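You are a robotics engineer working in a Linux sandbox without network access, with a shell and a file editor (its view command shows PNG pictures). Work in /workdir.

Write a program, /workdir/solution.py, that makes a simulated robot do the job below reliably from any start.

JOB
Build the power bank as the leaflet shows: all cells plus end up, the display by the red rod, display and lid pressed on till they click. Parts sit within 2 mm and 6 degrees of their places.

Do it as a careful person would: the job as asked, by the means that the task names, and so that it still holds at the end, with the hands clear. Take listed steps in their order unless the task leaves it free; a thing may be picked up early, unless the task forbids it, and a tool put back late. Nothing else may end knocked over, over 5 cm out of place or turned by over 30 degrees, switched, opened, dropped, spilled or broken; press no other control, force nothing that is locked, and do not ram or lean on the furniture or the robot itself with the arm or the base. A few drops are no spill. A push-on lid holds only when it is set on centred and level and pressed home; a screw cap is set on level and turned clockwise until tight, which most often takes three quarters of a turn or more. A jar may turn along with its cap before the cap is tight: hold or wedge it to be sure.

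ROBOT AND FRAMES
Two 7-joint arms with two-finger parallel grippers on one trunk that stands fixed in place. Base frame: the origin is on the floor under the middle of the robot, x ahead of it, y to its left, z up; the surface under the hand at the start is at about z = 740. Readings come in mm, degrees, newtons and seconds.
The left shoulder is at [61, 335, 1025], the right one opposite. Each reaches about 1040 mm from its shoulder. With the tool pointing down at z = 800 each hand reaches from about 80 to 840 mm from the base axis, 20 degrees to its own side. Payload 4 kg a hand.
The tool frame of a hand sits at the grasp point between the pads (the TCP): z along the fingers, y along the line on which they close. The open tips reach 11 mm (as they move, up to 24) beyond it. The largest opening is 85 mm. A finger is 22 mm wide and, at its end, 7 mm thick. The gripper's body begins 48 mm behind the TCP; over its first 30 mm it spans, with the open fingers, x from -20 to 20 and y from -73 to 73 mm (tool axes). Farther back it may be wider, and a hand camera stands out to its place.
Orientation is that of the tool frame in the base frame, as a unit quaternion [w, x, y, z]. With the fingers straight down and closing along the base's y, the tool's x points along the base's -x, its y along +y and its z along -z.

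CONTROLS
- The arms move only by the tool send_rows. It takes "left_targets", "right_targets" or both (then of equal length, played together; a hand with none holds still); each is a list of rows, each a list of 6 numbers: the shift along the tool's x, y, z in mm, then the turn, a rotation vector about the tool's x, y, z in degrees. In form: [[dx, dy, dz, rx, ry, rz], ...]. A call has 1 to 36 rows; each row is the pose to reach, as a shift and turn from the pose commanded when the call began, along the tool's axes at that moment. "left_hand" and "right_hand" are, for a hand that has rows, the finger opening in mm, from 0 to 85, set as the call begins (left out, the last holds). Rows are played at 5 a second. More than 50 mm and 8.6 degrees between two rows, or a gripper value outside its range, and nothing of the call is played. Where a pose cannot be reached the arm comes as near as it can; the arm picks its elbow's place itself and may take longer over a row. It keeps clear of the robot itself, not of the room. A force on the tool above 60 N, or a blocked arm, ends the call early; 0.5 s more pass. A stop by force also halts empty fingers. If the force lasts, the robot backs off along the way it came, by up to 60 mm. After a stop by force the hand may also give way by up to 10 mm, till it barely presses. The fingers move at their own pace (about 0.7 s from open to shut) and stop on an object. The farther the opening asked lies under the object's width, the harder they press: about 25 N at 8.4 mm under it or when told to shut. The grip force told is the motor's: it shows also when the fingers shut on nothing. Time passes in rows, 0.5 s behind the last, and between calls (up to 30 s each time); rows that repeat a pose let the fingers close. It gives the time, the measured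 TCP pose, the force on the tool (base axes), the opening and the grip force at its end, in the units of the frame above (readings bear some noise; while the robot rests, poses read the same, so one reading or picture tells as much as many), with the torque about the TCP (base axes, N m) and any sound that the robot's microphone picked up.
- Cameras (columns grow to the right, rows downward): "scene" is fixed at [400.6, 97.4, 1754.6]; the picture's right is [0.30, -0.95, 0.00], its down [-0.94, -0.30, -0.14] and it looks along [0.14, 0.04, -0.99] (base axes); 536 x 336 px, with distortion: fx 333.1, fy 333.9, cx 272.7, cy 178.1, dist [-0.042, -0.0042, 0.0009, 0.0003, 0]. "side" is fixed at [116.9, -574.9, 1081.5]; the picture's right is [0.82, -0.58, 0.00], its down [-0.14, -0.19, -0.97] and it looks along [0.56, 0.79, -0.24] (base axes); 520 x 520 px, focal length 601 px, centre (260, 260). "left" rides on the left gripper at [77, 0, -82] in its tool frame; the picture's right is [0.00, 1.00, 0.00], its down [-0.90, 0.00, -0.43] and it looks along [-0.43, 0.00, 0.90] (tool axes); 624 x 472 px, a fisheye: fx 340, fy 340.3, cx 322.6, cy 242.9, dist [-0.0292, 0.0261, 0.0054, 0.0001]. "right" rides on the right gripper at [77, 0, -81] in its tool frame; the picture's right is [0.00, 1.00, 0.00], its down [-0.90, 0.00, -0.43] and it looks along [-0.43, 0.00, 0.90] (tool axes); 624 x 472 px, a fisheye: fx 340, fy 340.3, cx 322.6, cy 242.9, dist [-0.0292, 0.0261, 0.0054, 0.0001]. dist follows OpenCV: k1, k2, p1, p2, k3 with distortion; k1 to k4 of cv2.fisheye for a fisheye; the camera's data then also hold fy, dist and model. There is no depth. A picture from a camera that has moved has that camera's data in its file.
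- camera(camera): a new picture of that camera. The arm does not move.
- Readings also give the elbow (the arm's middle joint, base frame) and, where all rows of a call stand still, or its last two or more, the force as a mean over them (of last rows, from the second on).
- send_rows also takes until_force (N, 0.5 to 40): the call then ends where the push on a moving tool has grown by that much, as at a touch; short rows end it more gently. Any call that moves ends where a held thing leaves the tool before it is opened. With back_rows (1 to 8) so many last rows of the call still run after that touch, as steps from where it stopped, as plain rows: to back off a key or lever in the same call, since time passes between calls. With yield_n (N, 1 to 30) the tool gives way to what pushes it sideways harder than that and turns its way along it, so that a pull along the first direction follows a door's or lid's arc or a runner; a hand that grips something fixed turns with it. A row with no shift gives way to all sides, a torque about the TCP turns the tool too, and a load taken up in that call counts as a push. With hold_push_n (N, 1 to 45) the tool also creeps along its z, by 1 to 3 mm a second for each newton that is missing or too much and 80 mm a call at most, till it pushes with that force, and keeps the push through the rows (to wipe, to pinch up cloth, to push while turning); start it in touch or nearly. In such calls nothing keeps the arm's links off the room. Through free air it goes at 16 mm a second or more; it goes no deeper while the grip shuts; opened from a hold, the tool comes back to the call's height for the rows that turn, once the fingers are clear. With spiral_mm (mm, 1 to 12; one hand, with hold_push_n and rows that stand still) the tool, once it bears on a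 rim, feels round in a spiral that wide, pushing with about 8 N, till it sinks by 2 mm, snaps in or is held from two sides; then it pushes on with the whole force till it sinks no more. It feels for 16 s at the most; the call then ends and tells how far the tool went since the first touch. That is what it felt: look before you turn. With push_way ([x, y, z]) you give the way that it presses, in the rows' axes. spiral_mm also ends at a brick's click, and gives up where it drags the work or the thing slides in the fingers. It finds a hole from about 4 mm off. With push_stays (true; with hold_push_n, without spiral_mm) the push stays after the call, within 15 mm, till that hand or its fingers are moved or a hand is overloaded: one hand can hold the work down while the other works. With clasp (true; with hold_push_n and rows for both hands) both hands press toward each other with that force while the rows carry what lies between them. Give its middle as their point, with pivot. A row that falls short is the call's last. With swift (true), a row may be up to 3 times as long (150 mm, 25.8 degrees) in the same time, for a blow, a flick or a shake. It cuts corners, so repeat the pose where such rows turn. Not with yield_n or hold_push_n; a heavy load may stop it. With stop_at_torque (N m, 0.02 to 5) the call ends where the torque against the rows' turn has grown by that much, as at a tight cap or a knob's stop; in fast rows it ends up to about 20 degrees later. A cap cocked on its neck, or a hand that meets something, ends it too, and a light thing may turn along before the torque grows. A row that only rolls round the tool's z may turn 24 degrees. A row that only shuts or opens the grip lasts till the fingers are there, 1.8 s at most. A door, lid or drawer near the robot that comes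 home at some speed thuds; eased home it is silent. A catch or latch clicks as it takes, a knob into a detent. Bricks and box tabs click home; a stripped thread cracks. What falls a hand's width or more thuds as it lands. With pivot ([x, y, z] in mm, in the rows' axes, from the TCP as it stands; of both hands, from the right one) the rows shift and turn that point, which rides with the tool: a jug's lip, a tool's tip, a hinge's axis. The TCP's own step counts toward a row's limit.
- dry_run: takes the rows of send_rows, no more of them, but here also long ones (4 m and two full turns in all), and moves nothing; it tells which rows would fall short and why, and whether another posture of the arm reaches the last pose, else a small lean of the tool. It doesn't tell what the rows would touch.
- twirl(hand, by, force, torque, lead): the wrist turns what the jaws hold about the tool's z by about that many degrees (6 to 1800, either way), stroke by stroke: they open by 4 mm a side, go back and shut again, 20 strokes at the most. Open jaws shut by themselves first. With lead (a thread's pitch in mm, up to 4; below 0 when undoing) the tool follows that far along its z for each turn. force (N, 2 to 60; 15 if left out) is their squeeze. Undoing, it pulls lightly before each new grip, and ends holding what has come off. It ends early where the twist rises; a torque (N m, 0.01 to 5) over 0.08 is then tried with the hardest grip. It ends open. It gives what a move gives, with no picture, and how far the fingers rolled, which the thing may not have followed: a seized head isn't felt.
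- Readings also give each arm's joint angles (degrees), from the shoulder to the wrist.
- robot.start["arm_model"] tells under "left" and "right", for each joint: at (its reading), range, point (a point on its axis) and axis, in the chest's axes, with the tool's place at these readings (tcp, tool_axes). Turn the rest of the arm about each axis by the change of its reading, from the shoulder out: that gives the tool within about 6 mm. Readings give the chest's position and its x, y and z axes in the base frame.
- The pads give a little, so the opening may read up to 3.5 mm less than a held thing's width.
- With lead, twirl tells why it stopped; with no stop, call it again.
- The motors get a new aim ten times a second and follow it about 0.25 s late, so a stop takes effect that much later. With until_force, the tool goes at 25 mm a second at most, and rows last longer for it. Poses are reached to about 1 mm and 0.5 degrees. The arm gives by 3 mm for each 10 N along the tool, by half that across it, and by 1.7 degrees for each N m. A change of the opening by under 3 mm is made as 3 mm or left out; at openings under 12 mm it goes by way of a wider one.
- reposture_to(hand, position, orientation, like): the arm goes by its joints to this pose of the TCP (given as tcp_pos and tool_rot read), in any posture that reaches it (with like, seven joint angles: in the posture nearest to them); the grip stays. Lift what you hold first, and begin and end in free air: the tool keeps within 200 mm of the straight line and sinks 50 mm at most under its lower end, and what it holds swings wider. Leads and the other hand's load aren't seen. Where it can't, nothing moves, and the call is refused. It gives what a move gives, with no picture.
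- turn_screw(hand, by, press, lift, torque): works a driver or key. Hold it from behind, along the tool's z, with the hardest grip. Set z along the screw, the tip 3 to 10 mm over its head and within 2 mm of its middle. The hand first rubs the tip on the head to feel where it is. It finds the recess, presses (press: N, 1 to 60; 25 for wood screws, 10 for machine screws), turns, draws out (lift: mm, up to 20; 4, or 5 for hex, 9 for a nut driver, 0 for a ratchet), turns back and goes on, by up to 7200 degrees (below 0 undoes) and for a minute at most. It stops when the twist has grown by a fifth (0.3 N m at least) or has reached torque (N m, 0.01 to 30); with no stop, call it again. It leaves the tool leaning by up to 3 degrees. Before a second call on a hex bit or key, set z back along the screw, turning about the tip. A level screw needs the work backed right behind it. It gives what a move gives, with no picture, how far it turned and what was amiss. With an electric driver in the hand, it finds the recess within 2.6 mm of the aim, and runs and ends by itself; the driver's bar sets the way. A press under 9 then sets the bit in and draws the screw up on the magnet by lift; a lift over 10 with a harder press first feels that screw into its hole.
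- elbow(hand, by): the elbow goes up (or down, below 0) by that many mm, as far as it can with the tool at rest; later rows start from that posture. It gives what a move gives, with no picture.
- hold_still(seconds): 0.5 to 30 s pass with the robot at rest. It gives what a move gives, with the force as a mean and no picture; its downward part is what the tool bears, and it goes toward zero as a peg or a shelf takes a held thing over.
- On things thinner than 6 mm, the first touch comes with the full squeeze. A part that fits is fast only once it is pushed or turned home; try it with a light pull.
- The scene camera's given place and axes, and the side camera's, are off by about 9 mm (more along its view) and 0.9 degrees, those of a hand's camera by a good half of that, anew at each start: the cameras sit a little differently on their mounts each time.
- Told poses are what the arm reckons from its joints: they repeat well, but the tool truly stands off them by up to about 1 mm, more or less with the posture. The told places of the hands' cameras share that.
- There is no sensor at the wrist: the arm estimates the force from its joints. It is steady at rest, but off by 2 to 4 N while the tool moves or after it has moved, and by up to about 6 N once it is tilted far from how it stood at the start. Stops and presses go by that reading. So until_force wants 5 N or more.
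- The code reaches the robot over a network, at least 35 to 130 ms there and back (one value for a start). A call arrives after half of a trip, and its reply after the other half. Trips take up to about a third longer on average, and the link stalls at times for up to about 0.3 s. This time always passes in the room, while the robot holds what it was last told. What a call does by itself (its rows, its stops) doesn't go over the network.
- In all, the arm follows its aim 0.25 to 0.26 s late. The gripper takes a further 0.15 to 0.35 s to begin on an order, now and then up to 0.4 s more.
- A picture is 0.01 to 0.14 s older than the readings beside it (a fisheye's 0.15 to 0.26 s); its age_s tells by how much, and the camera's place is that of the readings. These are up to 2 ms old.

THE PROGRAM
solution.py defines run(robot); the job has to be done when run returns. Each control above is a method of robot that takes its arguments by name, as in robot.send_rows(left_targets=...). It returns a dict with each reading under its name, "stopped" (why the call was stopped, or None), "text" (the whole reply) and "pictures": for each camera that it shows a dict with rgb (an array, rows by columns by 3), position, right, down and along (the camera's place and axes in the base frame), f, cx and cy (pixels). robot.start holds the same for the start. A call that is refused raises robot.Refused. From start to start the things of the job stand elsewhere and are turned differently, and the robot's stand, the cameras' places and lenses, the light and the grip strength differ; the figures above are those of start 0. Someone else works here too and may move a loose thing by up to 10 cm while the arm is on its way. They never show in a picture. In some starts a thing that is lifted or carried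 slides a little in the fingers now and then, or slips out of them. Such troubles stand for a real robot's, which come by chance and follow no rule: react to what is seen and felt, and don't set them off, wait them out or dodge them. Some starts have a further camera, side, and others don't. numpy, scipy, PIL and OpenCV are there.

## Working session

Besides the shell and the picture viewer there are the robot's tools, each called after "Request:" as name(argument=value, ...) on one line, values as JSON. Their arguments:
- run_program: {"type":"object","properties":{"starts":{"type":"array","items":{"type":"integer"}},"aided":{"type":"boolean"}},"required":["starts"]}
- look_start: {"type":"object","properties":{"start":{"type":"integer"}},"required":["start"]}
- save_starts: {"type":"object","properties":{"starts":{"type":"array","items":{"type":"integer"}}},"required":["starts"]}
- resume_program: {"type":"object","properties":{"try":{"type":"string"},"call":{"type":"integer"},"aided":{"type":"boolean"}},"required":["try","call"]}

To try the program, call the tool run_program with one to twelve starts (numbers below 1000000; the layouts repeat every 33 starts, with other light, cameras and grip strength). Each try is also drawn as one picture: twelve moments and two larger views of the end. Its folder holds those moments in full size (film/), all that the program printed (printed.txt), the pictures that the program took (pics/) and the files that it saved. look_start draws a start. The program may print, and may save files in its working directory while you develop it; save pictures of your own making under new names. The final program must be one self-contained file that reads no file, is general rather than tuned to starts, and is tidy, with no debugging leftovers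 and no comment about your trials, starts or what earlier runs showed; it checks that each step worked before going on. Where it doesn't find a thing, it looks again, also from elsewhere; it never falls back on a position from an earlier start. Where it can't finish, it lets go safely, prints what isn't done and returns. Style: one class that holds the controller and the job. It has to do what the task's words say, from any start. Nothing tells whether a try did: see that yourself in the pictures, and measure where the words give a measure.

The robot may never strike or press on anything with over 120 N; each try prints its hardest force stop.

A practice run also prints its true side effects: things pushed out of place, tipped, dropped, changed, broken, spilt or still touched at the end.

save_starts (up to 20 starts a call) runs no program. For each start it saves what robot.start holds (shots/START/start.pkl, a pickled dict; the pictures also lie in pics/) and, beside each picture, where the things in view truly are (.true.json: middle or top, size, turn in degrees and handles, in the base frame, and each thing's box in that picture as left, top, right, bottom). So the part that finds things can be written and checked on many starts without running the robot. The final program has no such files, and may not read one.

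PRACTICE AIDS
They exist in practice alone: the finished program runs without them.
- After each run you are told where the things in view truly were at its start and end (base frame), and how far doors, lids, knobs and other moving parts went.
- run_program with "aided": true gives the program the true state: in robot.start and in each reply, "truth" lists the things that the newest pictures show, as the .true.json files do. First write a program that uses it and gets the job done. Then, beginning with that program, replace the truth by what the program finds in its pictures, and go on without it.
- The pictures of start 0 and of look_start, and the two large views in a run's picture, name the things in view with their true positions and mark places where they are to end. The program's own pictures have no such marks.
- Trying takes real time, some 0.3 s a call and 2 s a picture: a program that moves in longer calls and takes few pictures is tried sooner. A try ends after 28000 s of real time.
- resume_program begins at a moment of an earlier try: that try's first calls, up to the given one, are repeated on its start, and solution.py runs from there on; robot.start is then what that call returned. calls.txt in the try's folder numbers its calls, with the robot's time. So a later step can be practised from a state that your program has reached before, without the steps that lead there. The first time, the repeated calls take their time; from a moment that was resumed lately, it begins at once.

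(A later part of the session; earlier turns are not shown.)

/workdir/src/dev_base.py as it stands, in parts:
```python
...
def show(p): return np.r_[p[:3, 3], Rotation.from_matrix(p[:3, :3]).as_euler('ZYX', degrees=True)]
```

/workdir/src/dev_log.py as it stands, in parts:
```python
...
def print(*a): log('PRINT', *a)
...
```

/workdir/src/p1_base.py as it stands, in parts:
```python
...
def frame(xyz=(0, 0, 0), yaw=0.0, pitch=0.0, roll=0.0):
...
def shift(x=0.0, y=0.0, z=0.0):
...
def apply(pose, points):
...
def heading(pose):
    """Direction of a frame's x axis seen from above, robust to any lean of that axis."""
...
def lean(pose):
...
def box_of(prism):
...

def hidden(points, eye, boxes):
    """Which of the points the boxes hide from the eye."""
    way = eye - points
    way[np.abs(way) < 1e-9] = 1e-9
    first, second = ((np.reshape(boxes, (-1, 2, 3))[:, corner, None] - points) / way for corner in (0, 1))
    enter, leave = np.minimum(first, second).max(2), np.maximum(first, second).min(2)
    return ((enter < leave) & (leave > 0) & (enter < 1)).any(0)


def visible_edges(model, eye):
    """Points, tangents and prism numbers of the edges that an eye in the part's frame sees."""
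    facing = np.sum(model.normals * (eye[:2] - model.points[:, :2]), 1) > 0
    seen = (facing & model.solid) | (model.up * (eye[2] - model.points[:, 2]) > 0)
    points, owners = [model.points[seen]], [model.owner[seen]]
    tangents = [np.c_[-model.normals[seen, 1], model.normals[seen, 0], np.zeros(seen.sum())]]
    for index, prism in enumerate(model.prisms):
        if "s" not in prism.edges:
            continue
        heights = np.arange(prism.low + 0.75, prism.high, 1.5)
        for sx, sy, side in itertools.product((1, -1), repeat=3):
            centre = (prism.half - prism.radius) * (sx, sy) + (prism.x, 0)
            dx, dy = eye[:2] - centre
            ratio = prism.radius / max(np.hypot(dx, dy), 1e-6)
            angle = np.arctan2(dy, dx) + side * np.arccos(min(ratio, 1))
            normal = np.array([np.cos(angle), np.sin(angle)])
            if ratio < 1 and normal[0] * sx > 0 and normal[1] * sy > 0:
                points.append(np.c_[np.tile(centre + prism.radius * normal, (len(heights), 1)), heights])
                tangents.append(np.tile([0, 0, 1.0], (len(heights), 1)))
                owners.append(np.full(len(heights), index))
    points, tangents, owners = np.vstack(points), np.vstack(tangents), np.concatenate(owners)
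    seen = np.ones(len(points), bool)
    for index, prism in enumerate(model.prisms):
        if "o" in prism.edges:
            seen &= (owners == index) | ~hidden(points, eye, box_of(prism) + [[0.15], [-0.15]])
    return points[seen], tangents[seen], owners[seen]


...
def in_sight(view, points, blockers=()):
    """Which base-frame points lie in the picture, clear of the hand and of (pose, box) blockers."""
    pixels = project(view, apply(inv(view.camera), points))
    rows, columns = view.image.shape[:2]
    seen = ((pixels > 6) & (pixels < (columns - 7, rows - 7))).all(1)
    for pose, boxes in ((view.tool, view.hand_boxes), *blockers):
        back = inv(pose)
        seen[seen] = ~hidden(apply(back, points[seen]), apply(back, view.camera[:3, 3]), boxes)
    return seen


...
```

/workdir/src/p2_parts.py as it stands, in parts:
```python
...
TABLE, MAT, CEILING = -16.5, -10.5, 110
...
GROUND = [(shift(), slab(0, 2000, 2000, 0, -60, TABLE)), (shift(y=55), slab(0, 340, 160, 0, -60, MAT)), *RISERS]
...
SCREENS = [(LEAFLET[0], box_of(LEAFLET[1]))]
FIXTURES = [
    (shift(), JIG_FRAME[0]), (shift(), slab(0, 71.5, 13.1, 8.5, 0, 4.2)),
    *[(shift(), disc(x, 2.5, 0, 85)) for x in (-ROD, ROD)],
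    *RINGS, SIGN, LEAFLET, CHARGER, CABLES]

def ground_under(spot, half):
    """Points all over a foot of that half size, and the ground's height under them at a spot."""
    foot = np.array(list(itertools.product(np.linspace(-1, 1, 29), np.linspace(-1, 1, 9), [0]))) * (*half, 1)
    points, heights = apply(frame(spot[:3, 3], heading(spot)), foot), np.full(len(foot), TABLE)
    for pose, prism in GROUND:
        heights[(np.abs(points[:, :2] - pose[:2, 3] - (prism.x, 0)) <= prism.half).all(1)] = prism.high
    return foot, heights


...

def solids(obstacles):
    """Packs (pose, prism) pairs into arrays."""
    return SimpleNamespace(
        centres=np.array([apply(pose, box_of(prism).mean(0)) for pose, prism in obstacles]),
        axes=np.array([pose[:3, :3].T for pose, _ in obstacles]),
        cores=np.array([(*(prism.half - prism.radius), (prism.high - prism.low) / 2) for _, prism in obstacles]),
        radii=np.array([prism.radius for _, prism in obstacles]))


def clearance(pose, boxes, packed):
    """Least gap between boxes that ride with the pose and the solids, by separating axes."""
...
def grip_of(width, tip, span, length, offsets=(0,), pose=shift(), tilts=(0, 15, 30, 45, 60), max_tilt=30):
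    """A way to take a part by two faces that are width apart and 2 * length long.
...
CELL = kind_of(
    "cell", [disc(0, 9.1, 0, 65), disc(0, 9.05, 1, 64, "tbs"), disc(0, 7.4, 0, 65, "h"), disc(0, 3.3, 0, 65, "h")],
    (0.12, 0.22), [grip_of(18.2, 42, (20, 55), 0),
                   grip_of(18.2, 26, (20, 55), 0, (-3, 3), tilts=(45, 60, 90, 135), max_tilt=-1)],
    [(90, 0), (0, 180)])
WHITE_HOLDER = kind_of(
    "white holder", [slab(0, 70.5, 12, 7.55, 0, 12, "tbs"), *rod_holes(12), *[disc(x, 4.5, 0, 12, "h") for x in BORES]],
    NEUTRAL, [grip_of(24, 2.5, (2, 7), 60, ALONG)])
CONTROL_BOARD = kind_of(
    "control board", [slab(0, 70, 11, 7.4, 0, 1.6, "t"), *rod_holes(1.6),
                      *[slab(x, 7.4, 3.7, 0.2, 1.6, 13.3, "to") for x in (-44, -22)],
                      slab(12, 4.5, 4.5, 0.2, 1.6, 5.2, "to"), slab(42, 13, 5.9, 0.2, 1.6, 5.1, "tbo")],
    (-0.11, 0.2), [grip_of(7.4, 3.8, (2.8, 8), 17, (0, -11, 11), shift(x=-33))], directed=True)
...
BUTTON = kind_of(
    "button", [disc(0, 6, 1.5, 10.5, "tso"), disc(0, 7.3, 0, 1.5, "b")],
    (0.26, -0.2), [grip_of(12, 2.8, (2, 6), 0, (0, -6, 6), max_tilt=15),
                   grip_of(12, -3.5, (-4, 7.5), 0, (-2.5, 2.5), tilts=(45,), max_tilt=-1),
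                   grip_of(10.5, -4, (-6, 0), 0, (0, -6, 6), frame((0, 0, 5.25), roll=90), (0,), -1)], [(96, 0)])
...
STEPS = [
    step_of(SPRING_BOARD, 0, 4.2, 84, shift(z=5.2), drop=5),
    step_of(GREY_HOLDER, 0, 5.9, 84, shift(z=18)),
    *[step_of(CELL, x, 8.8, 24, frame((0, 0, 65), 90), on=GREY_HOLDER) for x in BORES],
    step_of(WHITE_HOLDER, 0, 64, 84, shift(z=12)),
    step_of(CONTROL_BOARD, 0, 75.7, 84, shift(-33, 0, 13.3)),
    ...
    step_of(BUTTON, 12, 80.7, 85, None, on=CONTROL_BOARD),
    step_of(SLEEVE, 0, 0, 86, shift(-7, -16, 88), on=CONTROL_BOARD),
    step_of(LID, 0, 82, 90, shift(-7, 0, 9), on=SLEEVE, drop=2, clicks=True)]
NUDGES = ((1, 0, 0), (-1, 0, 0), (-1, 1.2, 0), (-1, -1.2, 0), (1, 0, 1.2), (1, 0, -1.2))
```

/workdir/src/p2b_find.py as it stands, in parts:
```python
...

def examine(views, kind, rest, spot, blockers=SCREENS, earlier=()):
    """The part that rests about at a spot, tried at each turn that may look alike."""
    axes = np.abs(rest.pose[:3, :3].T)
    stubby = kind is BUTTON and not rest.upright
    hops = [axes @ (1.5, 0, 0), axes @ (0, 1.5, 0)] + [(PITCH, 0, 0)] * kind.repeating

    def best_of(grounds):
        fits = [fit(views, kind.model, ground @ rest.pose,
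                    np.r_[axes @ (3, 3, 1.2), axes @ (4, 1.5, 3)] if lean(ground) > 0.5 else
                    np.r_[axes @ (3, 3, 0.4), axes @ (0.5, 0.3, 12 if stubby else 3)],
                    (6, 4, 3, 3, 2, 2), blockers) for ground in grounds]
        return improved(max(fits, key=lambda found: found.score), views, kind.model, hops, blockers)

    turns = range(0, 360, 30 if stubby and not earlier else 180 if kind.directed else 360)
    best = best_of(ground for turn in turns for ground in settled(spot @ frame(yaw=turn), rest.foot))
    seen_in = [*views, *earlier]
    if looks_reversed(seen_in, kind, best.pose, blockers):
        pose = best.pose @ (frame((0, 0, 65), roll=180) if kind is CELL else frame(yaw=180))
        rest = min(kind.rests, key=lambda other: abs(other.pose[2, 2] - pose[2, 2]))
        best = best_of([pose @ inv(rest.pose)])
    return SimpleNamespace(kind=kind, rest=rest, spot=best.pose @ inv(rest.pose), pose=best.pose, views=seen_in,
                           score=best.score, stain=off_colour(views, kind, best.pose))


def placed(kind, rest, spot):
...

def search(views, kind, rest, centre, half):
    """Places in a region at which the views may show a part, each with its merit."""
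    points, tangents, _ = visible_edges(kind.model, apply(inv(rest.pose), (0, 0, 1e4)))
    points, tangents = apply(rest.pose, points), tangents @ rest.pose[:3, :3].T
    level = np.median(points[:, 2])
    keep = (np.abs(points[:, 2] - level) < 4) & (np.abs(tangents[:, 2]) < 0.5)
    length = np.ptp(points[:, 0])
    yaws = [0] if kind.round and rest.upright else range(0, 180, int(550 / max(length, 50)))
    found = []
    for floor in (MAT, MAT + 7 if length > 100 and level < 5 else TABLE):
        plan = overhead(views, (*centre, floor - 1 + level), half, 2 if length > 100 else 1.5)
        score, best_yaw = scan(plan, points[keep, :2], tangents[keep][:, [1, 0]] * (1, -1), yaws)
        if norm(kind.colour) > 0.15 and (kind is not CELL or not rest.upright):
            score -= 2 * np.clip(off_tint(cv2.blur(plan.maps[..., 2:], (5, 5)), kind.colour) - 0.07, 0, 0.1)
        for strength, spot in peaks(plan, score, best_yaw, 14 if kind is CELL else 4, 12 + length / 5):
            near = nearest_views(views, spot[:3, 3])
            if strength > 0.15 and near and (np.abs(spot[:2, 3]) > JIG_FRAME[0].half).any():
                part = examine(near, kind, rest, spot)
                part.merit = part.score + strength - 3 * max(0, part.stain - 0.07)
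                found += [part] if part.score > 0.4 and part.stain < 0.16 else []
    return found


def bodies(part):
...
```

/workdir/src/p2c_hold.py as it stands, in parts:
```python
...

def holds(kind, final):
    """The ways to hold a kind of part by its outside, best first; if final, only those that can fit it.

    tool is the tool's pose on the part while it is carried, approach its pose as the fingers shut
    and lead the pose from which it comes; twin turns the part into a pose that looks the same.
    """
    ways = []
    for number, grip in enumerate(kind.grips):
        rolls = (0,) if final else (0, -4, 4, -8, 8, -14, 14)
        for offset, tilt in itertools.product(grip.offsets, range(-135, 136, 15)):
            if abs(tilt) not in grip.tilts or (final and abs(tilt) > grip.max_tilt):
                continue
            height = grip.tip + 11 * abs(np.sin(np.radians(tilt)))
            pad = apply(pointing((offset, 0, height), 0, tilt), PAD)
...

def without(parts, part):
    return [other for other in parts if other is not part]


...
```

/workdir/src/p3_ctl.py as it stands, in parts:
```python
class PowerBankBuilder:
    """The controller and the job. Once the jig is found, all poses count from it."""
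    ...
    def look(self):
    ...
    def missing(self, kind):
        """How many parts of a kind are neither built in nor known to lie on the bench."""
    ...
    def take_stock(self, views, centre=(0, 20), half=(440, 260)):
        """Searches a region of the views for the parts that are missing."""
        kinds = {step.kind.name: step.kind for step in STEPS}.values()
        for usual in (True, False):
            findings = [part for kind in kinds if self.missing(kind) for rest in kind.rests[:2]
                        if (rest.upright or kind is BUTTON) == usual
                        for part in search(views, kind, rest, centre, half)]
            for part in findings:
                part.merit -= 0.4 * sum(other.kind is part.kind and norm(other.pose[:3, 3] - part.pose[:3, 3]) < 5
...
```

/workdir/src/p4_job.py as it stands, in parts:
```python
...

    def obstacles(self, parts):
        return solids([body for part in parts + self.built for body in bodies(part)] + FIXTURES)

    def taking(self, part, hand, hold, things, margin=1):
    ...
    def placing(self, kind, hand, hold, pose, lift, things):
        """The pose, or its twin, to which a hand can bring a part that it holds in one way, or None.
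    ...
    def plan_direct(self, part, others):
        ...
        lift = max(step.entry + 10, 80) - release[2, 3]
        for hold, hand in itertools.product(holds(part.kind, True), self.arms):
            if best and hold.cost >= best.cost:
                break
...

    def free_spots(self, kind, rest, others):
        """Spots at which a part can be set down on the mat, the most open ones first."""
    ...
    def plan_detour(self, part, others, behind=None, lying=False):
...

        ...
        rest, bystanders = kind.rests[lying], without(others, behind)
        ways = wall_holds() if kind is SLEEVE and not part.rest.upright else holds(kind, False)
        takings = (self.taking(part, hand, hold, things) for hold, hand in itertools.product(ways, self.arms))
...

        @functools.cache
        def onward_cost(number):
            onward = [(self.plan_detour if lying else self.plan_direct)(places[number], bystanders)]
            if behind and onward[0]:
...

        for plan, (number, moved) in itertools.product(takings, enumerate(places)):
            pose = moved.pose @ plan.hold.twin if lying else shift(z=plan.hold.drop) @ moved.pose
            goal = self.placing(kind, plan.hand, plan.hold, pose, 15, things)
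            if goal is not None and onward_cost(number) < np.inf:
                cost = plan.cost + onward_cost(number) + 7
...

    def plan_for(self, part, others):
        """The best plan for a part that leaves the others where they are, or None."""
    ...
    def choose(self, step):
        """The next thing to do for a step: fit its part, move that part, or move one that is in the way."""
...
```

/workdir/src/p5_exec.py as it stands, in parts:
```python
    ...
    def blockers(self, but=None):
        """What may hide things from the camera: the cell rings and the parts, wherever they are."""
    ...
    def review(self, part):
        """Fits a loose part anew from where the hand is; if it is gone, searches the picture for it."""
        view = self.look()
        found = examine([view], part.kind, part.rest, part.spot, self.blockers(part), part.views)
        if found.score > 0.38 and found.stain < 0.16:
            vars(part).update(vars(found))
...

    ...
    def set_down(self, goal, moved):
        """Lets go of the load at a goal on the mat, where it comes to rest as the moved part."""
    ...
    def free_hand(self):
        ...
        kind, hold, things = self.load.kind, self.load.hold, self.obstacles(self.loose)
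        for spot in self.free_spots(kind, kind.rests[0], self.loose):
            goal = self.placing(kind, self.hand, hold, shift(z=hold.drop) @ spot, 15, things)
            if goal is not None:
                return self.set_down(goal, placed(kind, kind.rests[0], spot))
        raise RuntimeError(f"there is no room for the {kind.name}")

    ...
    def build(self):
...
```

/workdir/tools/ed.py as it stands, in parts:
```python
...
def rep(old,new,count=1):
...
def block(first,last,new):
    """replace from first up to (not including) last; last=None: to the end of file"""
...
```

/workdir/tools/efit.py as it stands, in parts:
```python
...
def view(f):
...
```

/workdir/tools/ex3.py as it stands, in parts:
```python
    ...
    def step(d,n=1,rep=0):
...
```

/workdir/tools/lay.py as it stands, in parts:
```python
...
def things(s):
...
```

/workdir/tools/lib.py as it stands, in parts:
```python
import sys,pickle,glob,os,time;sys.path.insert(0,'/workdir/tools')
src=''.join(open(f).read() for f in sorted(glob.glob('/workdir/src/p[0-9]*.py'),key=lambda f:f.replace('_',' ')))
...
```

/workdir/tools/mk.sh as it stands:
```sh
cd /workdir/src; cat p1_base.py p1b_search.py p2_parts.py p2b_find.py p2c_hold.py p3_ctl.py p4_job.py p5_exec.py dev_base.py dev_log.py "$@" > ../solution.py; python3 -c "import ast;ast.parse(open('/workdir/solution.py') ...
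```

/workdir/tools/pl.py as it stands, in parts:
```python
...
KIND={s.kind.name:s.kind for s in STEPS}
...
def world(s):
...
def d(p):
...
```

View /workdir/view/a.png

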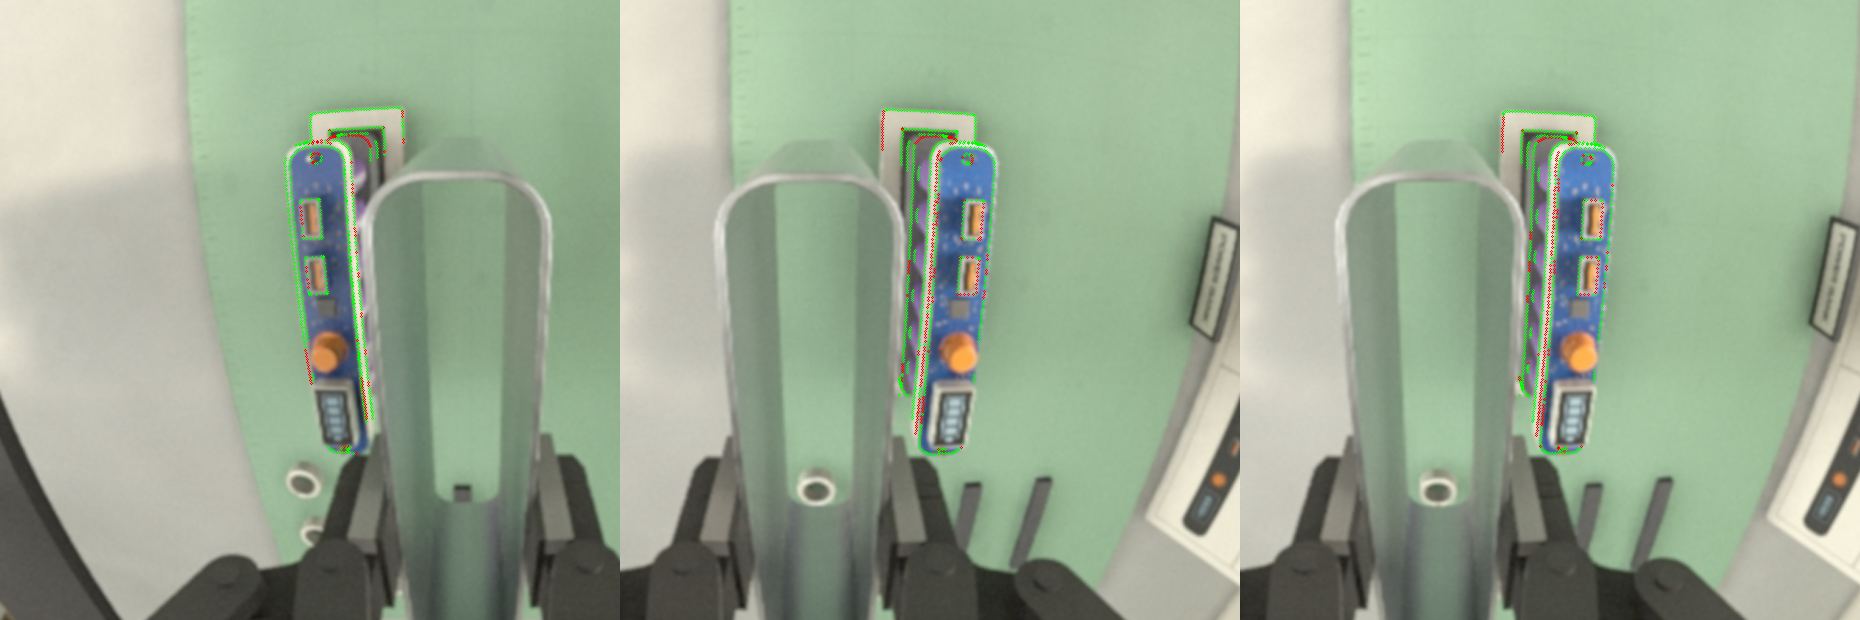

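```bash
cd /workdir; cat > /tmp/e2.py <<'E'
import sys; sys.path.insert(0,'/workdir/tools')
from ed import *
rep('shift(-7, -16, 88), on=CONTROL_BOARD)','shift(-7, -16, 88), on=WHITE_HOLDER)')
block('def hidden(points, eye, boxes):','def visible_edges','''def free_share(starts, ends, boxes):
    """The share of each way from start to end that lies before the boxes; 1 where it misses them."""
    way = ends - starts
    way[np.abs(way) < 1e-9] = 1e-9
    first, second = ((np.reshape(boxes, (-1, 2, 3))[:, corner, None] - starts) / way for corner in (0, 1))
    enter, leave = np.minimum(first, second).max(2), np.maximum(first, second).min(2)
    return np.where((enter < leave) & (leave > 0), enter, 1).min(0, initial=1)


''')
rep('(owners == index) | ~hidden(points, eye, box_of(prism) + [[0.15], [-0.15]])','(owners == index) | (free_share(points, eye, box_of(prism) + [[0.15], [-0.15]]) == 1)')
rep('~hidden(apply(back, points[seen]), apply(back, view.camera[:3, 3]), boxes)','free_share(apply(back, points[seen]), apply(back, view.camera[:3, 3]), boxes) == 1')
block('def ground_under(spot, half):','def solids(','''def ground_under(spot, half, things=()):
    """Points all over a foot of that half size, and the height under them of the ground or of low things on it."""
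    foot = np.array(list(itertools.product(np.linspace(-1, 1, 29), np.linspace(-1, 1, 9), [0]))) * (*half, 1)
    points, heights = apply(frame((*spot[:2, 3], 0), heading(spot)), foot), np.full(len(foot), TABLE)
    for pose, prism in [*GROUND, *things]:
        above, below = (apply(inv(pose), points + (0, 0, z)) for z in (50, -50))
        tops = (50 - 100 * free_share(above, below, box_of(prism))).round(1)
        heights = np.maximum(heights, tops) if tops.max() < 25 else heights
    return foot, heights


def settled(spot, half, things):
    """The ways in which a flat foot of that half size can come to rest at a spot, on the things or not, as poses."""
    planes = set()
    for foot, heights in (ground_under(spot, half), ground_under(spot, half, things)):
        planes |= {(height, 0, 0) for height in heights if np.mean(heights == height) > 0.4}
        if np.ptp(heights):
            planes |= {tuple(linprog((1, x, y), -np.c_[np.ones(len(foot)), foot[:, :2]], -heights,
                                     bounds=(None, None)).x.round(3))
                       for x, y in np.array([(0.08, 0), (-0.08, 0), (0, 0.3), (0, -0.3)]) * half}
    return [frame((*spot[:2, 3], z), heading(spot), *np.degrees(np.arctan((-along, across))))
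            for z, along, across in planes if np.hypot(along, across) < 0.7]


''')
rep('def examine(views, kind, rest, spot, blockers=SCREENS, earlier=()):\n    """The part that rests about at a spot, tried at each turn that may look alike."""',
    'def examine(views, kind, rest, spot, things, blockers=SCREENS, earlier=()):\n    """The part that rests about at a spot among the things, tried at each turn that may look alike."""')
rep('settled(spot @ frame(yaw=turn), rest.foot))','settled(spot @ frame(yaw=turn), rest.foot, things))')
rep('''def search(views, kind, rest, centre, half):
    """Places in a region at which the views may show a part, each with its merit."""''','''def search(views, kind, rest, centre, half, things, raised):
    """Places in a region at which the views may show a part, each with its merit; if raised, on top of things."""''')
rep('''    for floor in (MAT, MAT + 7 if length > 100 and level < 5 else TABLE):
''','''    for floor in (MAT + 9, MAT + 18) if raised else (MAT, MAT + 7 if length > 100 and level < 5 else TABLE):
''')
rep('part = examine(near, kind, rest, spot)','part = examine(near, kind, rest, spot, things)')
rep('''        kinds = {step.kind.name: step.kind for step in STEPS}.values()
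        for usual in (True, False):
            findings = [part for kind in kinds if self.missing(kind) for rest in kind.rests[:2]
                        if (rest.upright or kind is BUTTON) == usual
                        for part in search(views, kind, rest, centre, half)]
''','''        for raised, usual in itertools.product((False, True), (True, False)):
            findings = [part for kind in KINDS.values() if self.missing(kind) for rest in kind.rests[:2]
                        if (rest.upright or kind is BUTTON) == usual
                        for part in search(views, kind, rest, centre, half, self.surroundings(self.loose), raised)]
''')
rep('''    def obstacles(self, parts):
        return solids([body for part in parts + self.built for body in bodies(part)] + FIXTURES)
''','''    def surroundings(self, parts):
        return [body for part in parts + self.built for body in bodies(part)] + FIXTURES

    def obstacles(self, parts):
        return solids(self.surroundings(parts))
''')
rep('''        view = self.look()
        found = examine([view], part.kind, part.rest, part.spot, self.blockers(part), part.views)
''','''        view, things = self.look(), self.surroundings(without(self.loose, part))
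        found = examine([view], part.kind, part.rest, part.spot, things, self.blockers(part), part.views)
''')
rep('''NUDGES = (''','''KINDS = {step.kind.name: step.kind for step in STEPS}
NUDGES = (''')
rep('''def holds(kind, final):
    """The ways to hold a kind of part by''','''@functools.cache
def holds(name, final):
    """The ways to hold the kind of part of that name by''')
rep('''    ways = []
    for number, grip in enumerate(kind.grips):''','''    kind, ways = KINDS[name], []
    for number, grip in enumerate(kind.grips):''')
rep('holds(part.kind, True)','holds(part.kind.name, True)')
rep('holds(kind, False)','holds(kind.name, False)')
rep('''                   grip_of(18.2, 26, (20, 55), 0, (-3, 3), tilts=(45, 60, 90, 135), max_tilt=-1)],
''','''                   grip_of(18.2, 26, (20, 55), 0, (-3, 3), tilts=(45, 60, 90, 135), max_tilt=-1),
                   *[grip_of(width, tip, (-9, 9), 32, offsets, frame((0, 0, 32.5), 0, pitch) @ frame(yaw=yaw), (0,), -1)
                     for width, tip, offsets, yaw in ((18.2, -3, (0, -9, 9, -18, 18, -27, 27), 0), (65, -2, (0, -6, 6), 90))
                     for pitch in (90, -90)]],
''')
E
python3 /tmp/e2.py; cat > tools/drop.py <<'E'
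from pl import *
# planner on random landings: drop.py KIND REST N seed
kind=KINDS[sys.argv[1]];rest=kind.rests[int(sys.argv[2])];rng=np.random.default_rng(int(sys.argv[4]));n=0;fails=0
while n<int(sys.argv[3]):
    s=int(rng.integers(33));B=world(s);k=int(rng.choice([i for i,st in enumerate(STEPS) if st.kind is kind]))
    for st in STEPS[:k]:
        c=[p for p in B.loose if p.kind is st.kind];B.loose=without(B.loose,c[rng.integers(len(c))])
    B.built=STEPS[:k];c=[p for p in B.loose if p.kind is kind];p=c[rng.integers(len(c))];B.loose=without(B.loose,p)
    u=rng.random();xy=p.spot[:2,3]*u+np.array([0,40*rng.choice([-1,1])])*(1-u)+rng.normal(0,30,2);spot=frame((*xy,0),rng.uniform(0,360))
    th=B.surroundings(B.loose);G=[g for g in settled(spot,rest.foot,th) if clearance(g@rest.pose,(box_of(kind.body)+[[.7],[-.7]])[None],solids(th+GROUND))>-.5]
    if not G: continue
    g=min(G,key=lambda g:g[2,3]);q=placed(kind,rest,g)
    if kind is CELL and lean(g)>.5: continue
    gap=clearance(q.pose,box_of(kind.body)[None],solids(th))
    if gap>12: continue
    B.loose=[o for o in B.loose if o.kind is not kind or np.hypot(*(o.spot[:2,3]-xy))<0]+[q] if kind is not CELL else B.loose+[q]
    n+=1;t0=time.time();pl=B.plan_for(q,without(B.loose,q))
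    if not pl:
        B2=[o for o in B.loose if o.kind is not kind or o is q];old=B.loose;B.loose=B2;pl=B.choose(STEPS[k]);B.loose=old;tag='(later)'
    else: tag=''
    fails+=not pl
    print(s,k,show(g).round(),'gap %.0f'%gap,tag,pl and (pl.part.kind.name,d(pl),round(pl.cost),pl.moved and pl.moved.rest.upright),'%.0fs'%(time.time()-t0),flush=True)
print('fails',fails,n)
E
sed -i 's/settled(inv(J)@frame(t\[.centre.\],t\[.yaw.\]),rest.foot)/settled(inv(J)@frame(t["centre"],t["yaw"]),rest.foot,[])/' tools/pl.py; cd tools; export OMP_NUM_THREADS=1 OPENBLAS_NUM_THREADS=1; (timeout 500 python3 drop.py cell 1 25 1 > /tmp/d1 2>&1 &  timeout 500 python3 drop.py cell 1 25 2 >/tmp/d2 2>&1; wait); cat /tmp/d1 /tmp/d2
```

```text
10 5 [123.  11. -10. 109.   0.   0.] gap 7  ('cell', "*l''o-9", 27, False) 11s
16 4 [111.  -5. -10.  58.   0.   0.] gap 5  ('cell', "*l''o-9", 28, False) 7s
10 7 [271.  24. -10.  14.   0.   0.] gap 6  ('cell', '*rt-45', 16, True) 1s
28 5 [ 58.  60. -10. -77.   0.   0.] gap 2  ('cell', "*l'''", 27, False) 7s
28 3 [ 20.  -6.  24. -44.   0.   0.] gap 0  ('cell', '*lt-45', 19, True) 1s
26 4 [165. -35.  -0. -62.   0.   0.] gap 0  ('cell', "*l''''", 28, False) 15s
25 6 [ 77. -21.   0.   2.   0.   0.] gap -0  ('cell', "*r't-45o3", 26, True) 1s
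5 4 [211. -30.   0.  71.   0.   0.] gap 0  ('cell', "*l''''", 30, False) 13s
2 7 [216. -72.  -0. 145.   0.   0.] gap 0  ('cell', "*l''", 27, False) 9s
17 6 [ 75.  25.  -0. -57.   0.   0.] gap 0  ('cell', "*l''''", 31, False) 8s
9 4 [  34.  -15.   24. -142.    0.    0.] gap -1  ('cell', '*rt-45', 19, True) 1s
18 5 [109. -20. -10.  27.   0.   0.] gap -1  ('cell', "*l''", 28, False) 12s
2 6 [ 38. -47. -10. -26.   0.   0.] gap -0  ('cell', '*lt-45', 17, True) 2s
28 2 [  -3.  -10.   24. -133.    0.    0.] gap 0  ('cell', '*rt-45', 19, True) 1s
28 2 [-28. -44. -10. -19.   0.   0.] gap 1  ('cell', '*lt-60', 22, True) 1s
23 3 [15.  5. 24. 13.  0.  0.] gap 0  ('cell', "*l''", 27, False) 7s
31 5 [ 248. -100.  -10.  -20.    0.    0.] gap 7  ('cell', '*rt-45', 17, True) 1s
19 3 [118. -29. -10. -14.   0.   0.] gap 2  ('cell', "*r''", 32, False) 6s
9 6 [ 30.  16.  24. 126.   0.   0.] gap 0  ('cell', "*l''''", 31, False) 11s
16 6 [121. -26. -10. 111.   0.   0.] gap 6  ('cell', "*l''", 26, False) 7s
8 4 [ 71.  71. -10. -85.   0.   0.] gap 9  ('cell', "*l''o18", 29, False) 6s
19 6 [ 53. -60. -10. -34.   0.   0.] gap 10  ('cell', "*l't-45o3", 20, True) 1s
25 2 [134.  26. -10. -90.   0.   0.] gap 4  ('cell', "*l''o9", 28, False) 10s
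25 7 [ 230.   -2.    0. -179.    0.    0.] gap 0  ('cell', "*l''", 27, False) 8s
6 7 [80.  3.  0. 98.  0.  0.] gap -1  ('cell', "*r''''", 28, False) 8s
fails 0 25
3 7 [111. -44. -10. 152.   0.   0.] gap 2  ('cell', "*l''", 28, False) 10s
22 5 [112.  32. -10. -61.   0.   0.] gap 12  ('cell', '*lt-60', 18, True) 1s
3 2 [226. -11.   0. 107.   0.   0.] gap 0  ('cell', "*l't-60o3", 27, True) 3s
15 2 [ 52.  69. -10. 161.   0.   0.] gap 2  ('cell', "*l'''''", 31, False) 12s
8 3 [38.  9. 24. 53.  0.  0.] gap 0  ('cell', "*l''''", 28, False) 9s
26 4 [ 112.  -22.  -10. -159.    0.    0.] gap -0  ('cell', "*l''", 27, False) 7s
20 2 [127. -29. -10. -39.   0.   0.] gap -1  ('cell', "*l''o27", 35, False) 10s
23 3 [ 28. -63. -10. -94.   0.   0.] gap 5  ('cell', '*rt-45', 17, True) 1s
18 4 [ 76.  21.  -0. -17.   0.   0.] gap 0  ('cell', '*rt45', 24, True) 1s
13 2 [135. -32. -10. -95.   0.   0.] gap -0  ('cell', "*r't-60o3", 27, True) 2s
16 4 [ 14.  -4.  24. 102.   0.   0.] gap 0  ('cell', "*l''''", 28, False) 7s
32 6 [161. -42.   0.  78.   0.   0.] gap 0  ('cell', "*l''", 28, False) 7s
0 3 [-11. -14.  24. 124.   0.   0.] gap 0  ('cell', "*r''", 29, False) 4s
10 7 [222.  -3.   0. -98.   0.   0.] gap 0  ('cell', '*rt-45', 16, True) 1s
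16 4 [182. -64.   0.  20.   0.   0.] gap 0  ('cell', '*rt-45', 22, True) 1s
1 7 [ 97.  54. -10. -79.   0.   0.] gap 11  ('cell', "*l''", 26, False) 8s
22 6 [154. -69.  -0. -29.   0.   0.] gap 0  ('cell', '*rt-45', 16, True) 1s
3 2 [45.  3. 24. 73.  0.  0.] gap 0  ('cell', "*l''''", 28, False) 6s
12 4 [ 46. -61. -10. -91.   0.   0.] gap 4  ('cell', '*rt-60', 17, True) 1s
24 4 [129. -92. -10.  43.   0.   0.] gap -1  ('cell', "*l''", 26, False) 10s
0 2 [239.  23. -10.  13.   0.   0.] gap -0  ('cell', "*r''''o-6", 37, False) 9s
17 5 [224. -82. -10.   2.   0.   0.] gap 0  ('cell', "*r't-60o3", 20, True) 1s
17 5 [  39.   46.  -10. -165.    0.    0.] gap 4  ('cell', "*l''o27", 32, False) 17s
12 2 [  9. -63. -10.  40.   0.   0.] gap 11  ('cell', "*l''", 29, False) 5s
1 2 [ 80. -56. -10.  52.   0.   0.] gap 9  ('cell', "*l''", 27, False) 10s
fails 0 25
```

```bash
cd /workdir; cat > /tmp/e3.py <<'E'
import sys; sys.path.insert(0,'/workdir/tools')
from ed import *
rep('''        for spot in self.free_spots(kind, kind.rests[0], self.loose):
            goal = self.placing(kind, self.hand, hold, shift(z=hold.drop) @ spot, 15, things)
            if goal is not None:
                return self.set_down(goal, placed(kind, kind.rests[0], spot))
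''','''        for rest in kind.rests[:2]:
            for spot in self.free_spots(kind, rest, self.loose):
                moved = placed(kind, rest, spot)
                goal = self.placing(kind, self.hand, hold, release_pose(moved, hold), 15, things)
                if goal is not None:
                    return self.set_down(goal, moved)
''')
rep('''            pose = moved.pose @ plan.hold.twin if lying else shift(z=plan.hold.drop) @ moved.pose
            goal = self.placing(kind, plan.hand, plan.hold, pose, 15, things)
''','''            goal = self.placing(kind, plan.hand, plan.hold, release_pose(moved, plan.hold), 15, things)
''')
rep('''def without(parts, part):''','''def release_pose(part, hold):
    """The pose in which to let go of a part, so that it comes to rest as it is placed."""
    return shift(z=hold.drop) @ part.pose if part.rest.upright else part.pose @ hold.twin


def without(parts, part):''')
E
python3 /tmp/e3.py; cat >> src/p5_exec.py <<'E'


def run(robot):
    PowerBankBuilder(robot).build()
E
tail -20 src/p5_exec.py; bash tools/mk.sh
```

```text
        setbacks = 0
        for _ in range(14):
            if not self.attempt(self.advance, step):
                setbacks += 1
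                if not any(self.attempt(self.free_hand) for _ in range(3)) or setbacks == 4:
                    break
            if self.built and self.built[-1] is step:
                return True
        return False

    def build(self):
        if any(self.attempt(self.first_look) for _ in range(2)):
            all(self.complete(step) for step in STEPS)
            self.attempt(self.travel, self.arm.park)
        for step in STEPS[len(self.built):]:
            print("Not fitted:", step.kind.name)


def run(robot):
    PowerBankBuilder(robot).build()
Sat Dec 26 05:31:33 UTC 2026
```

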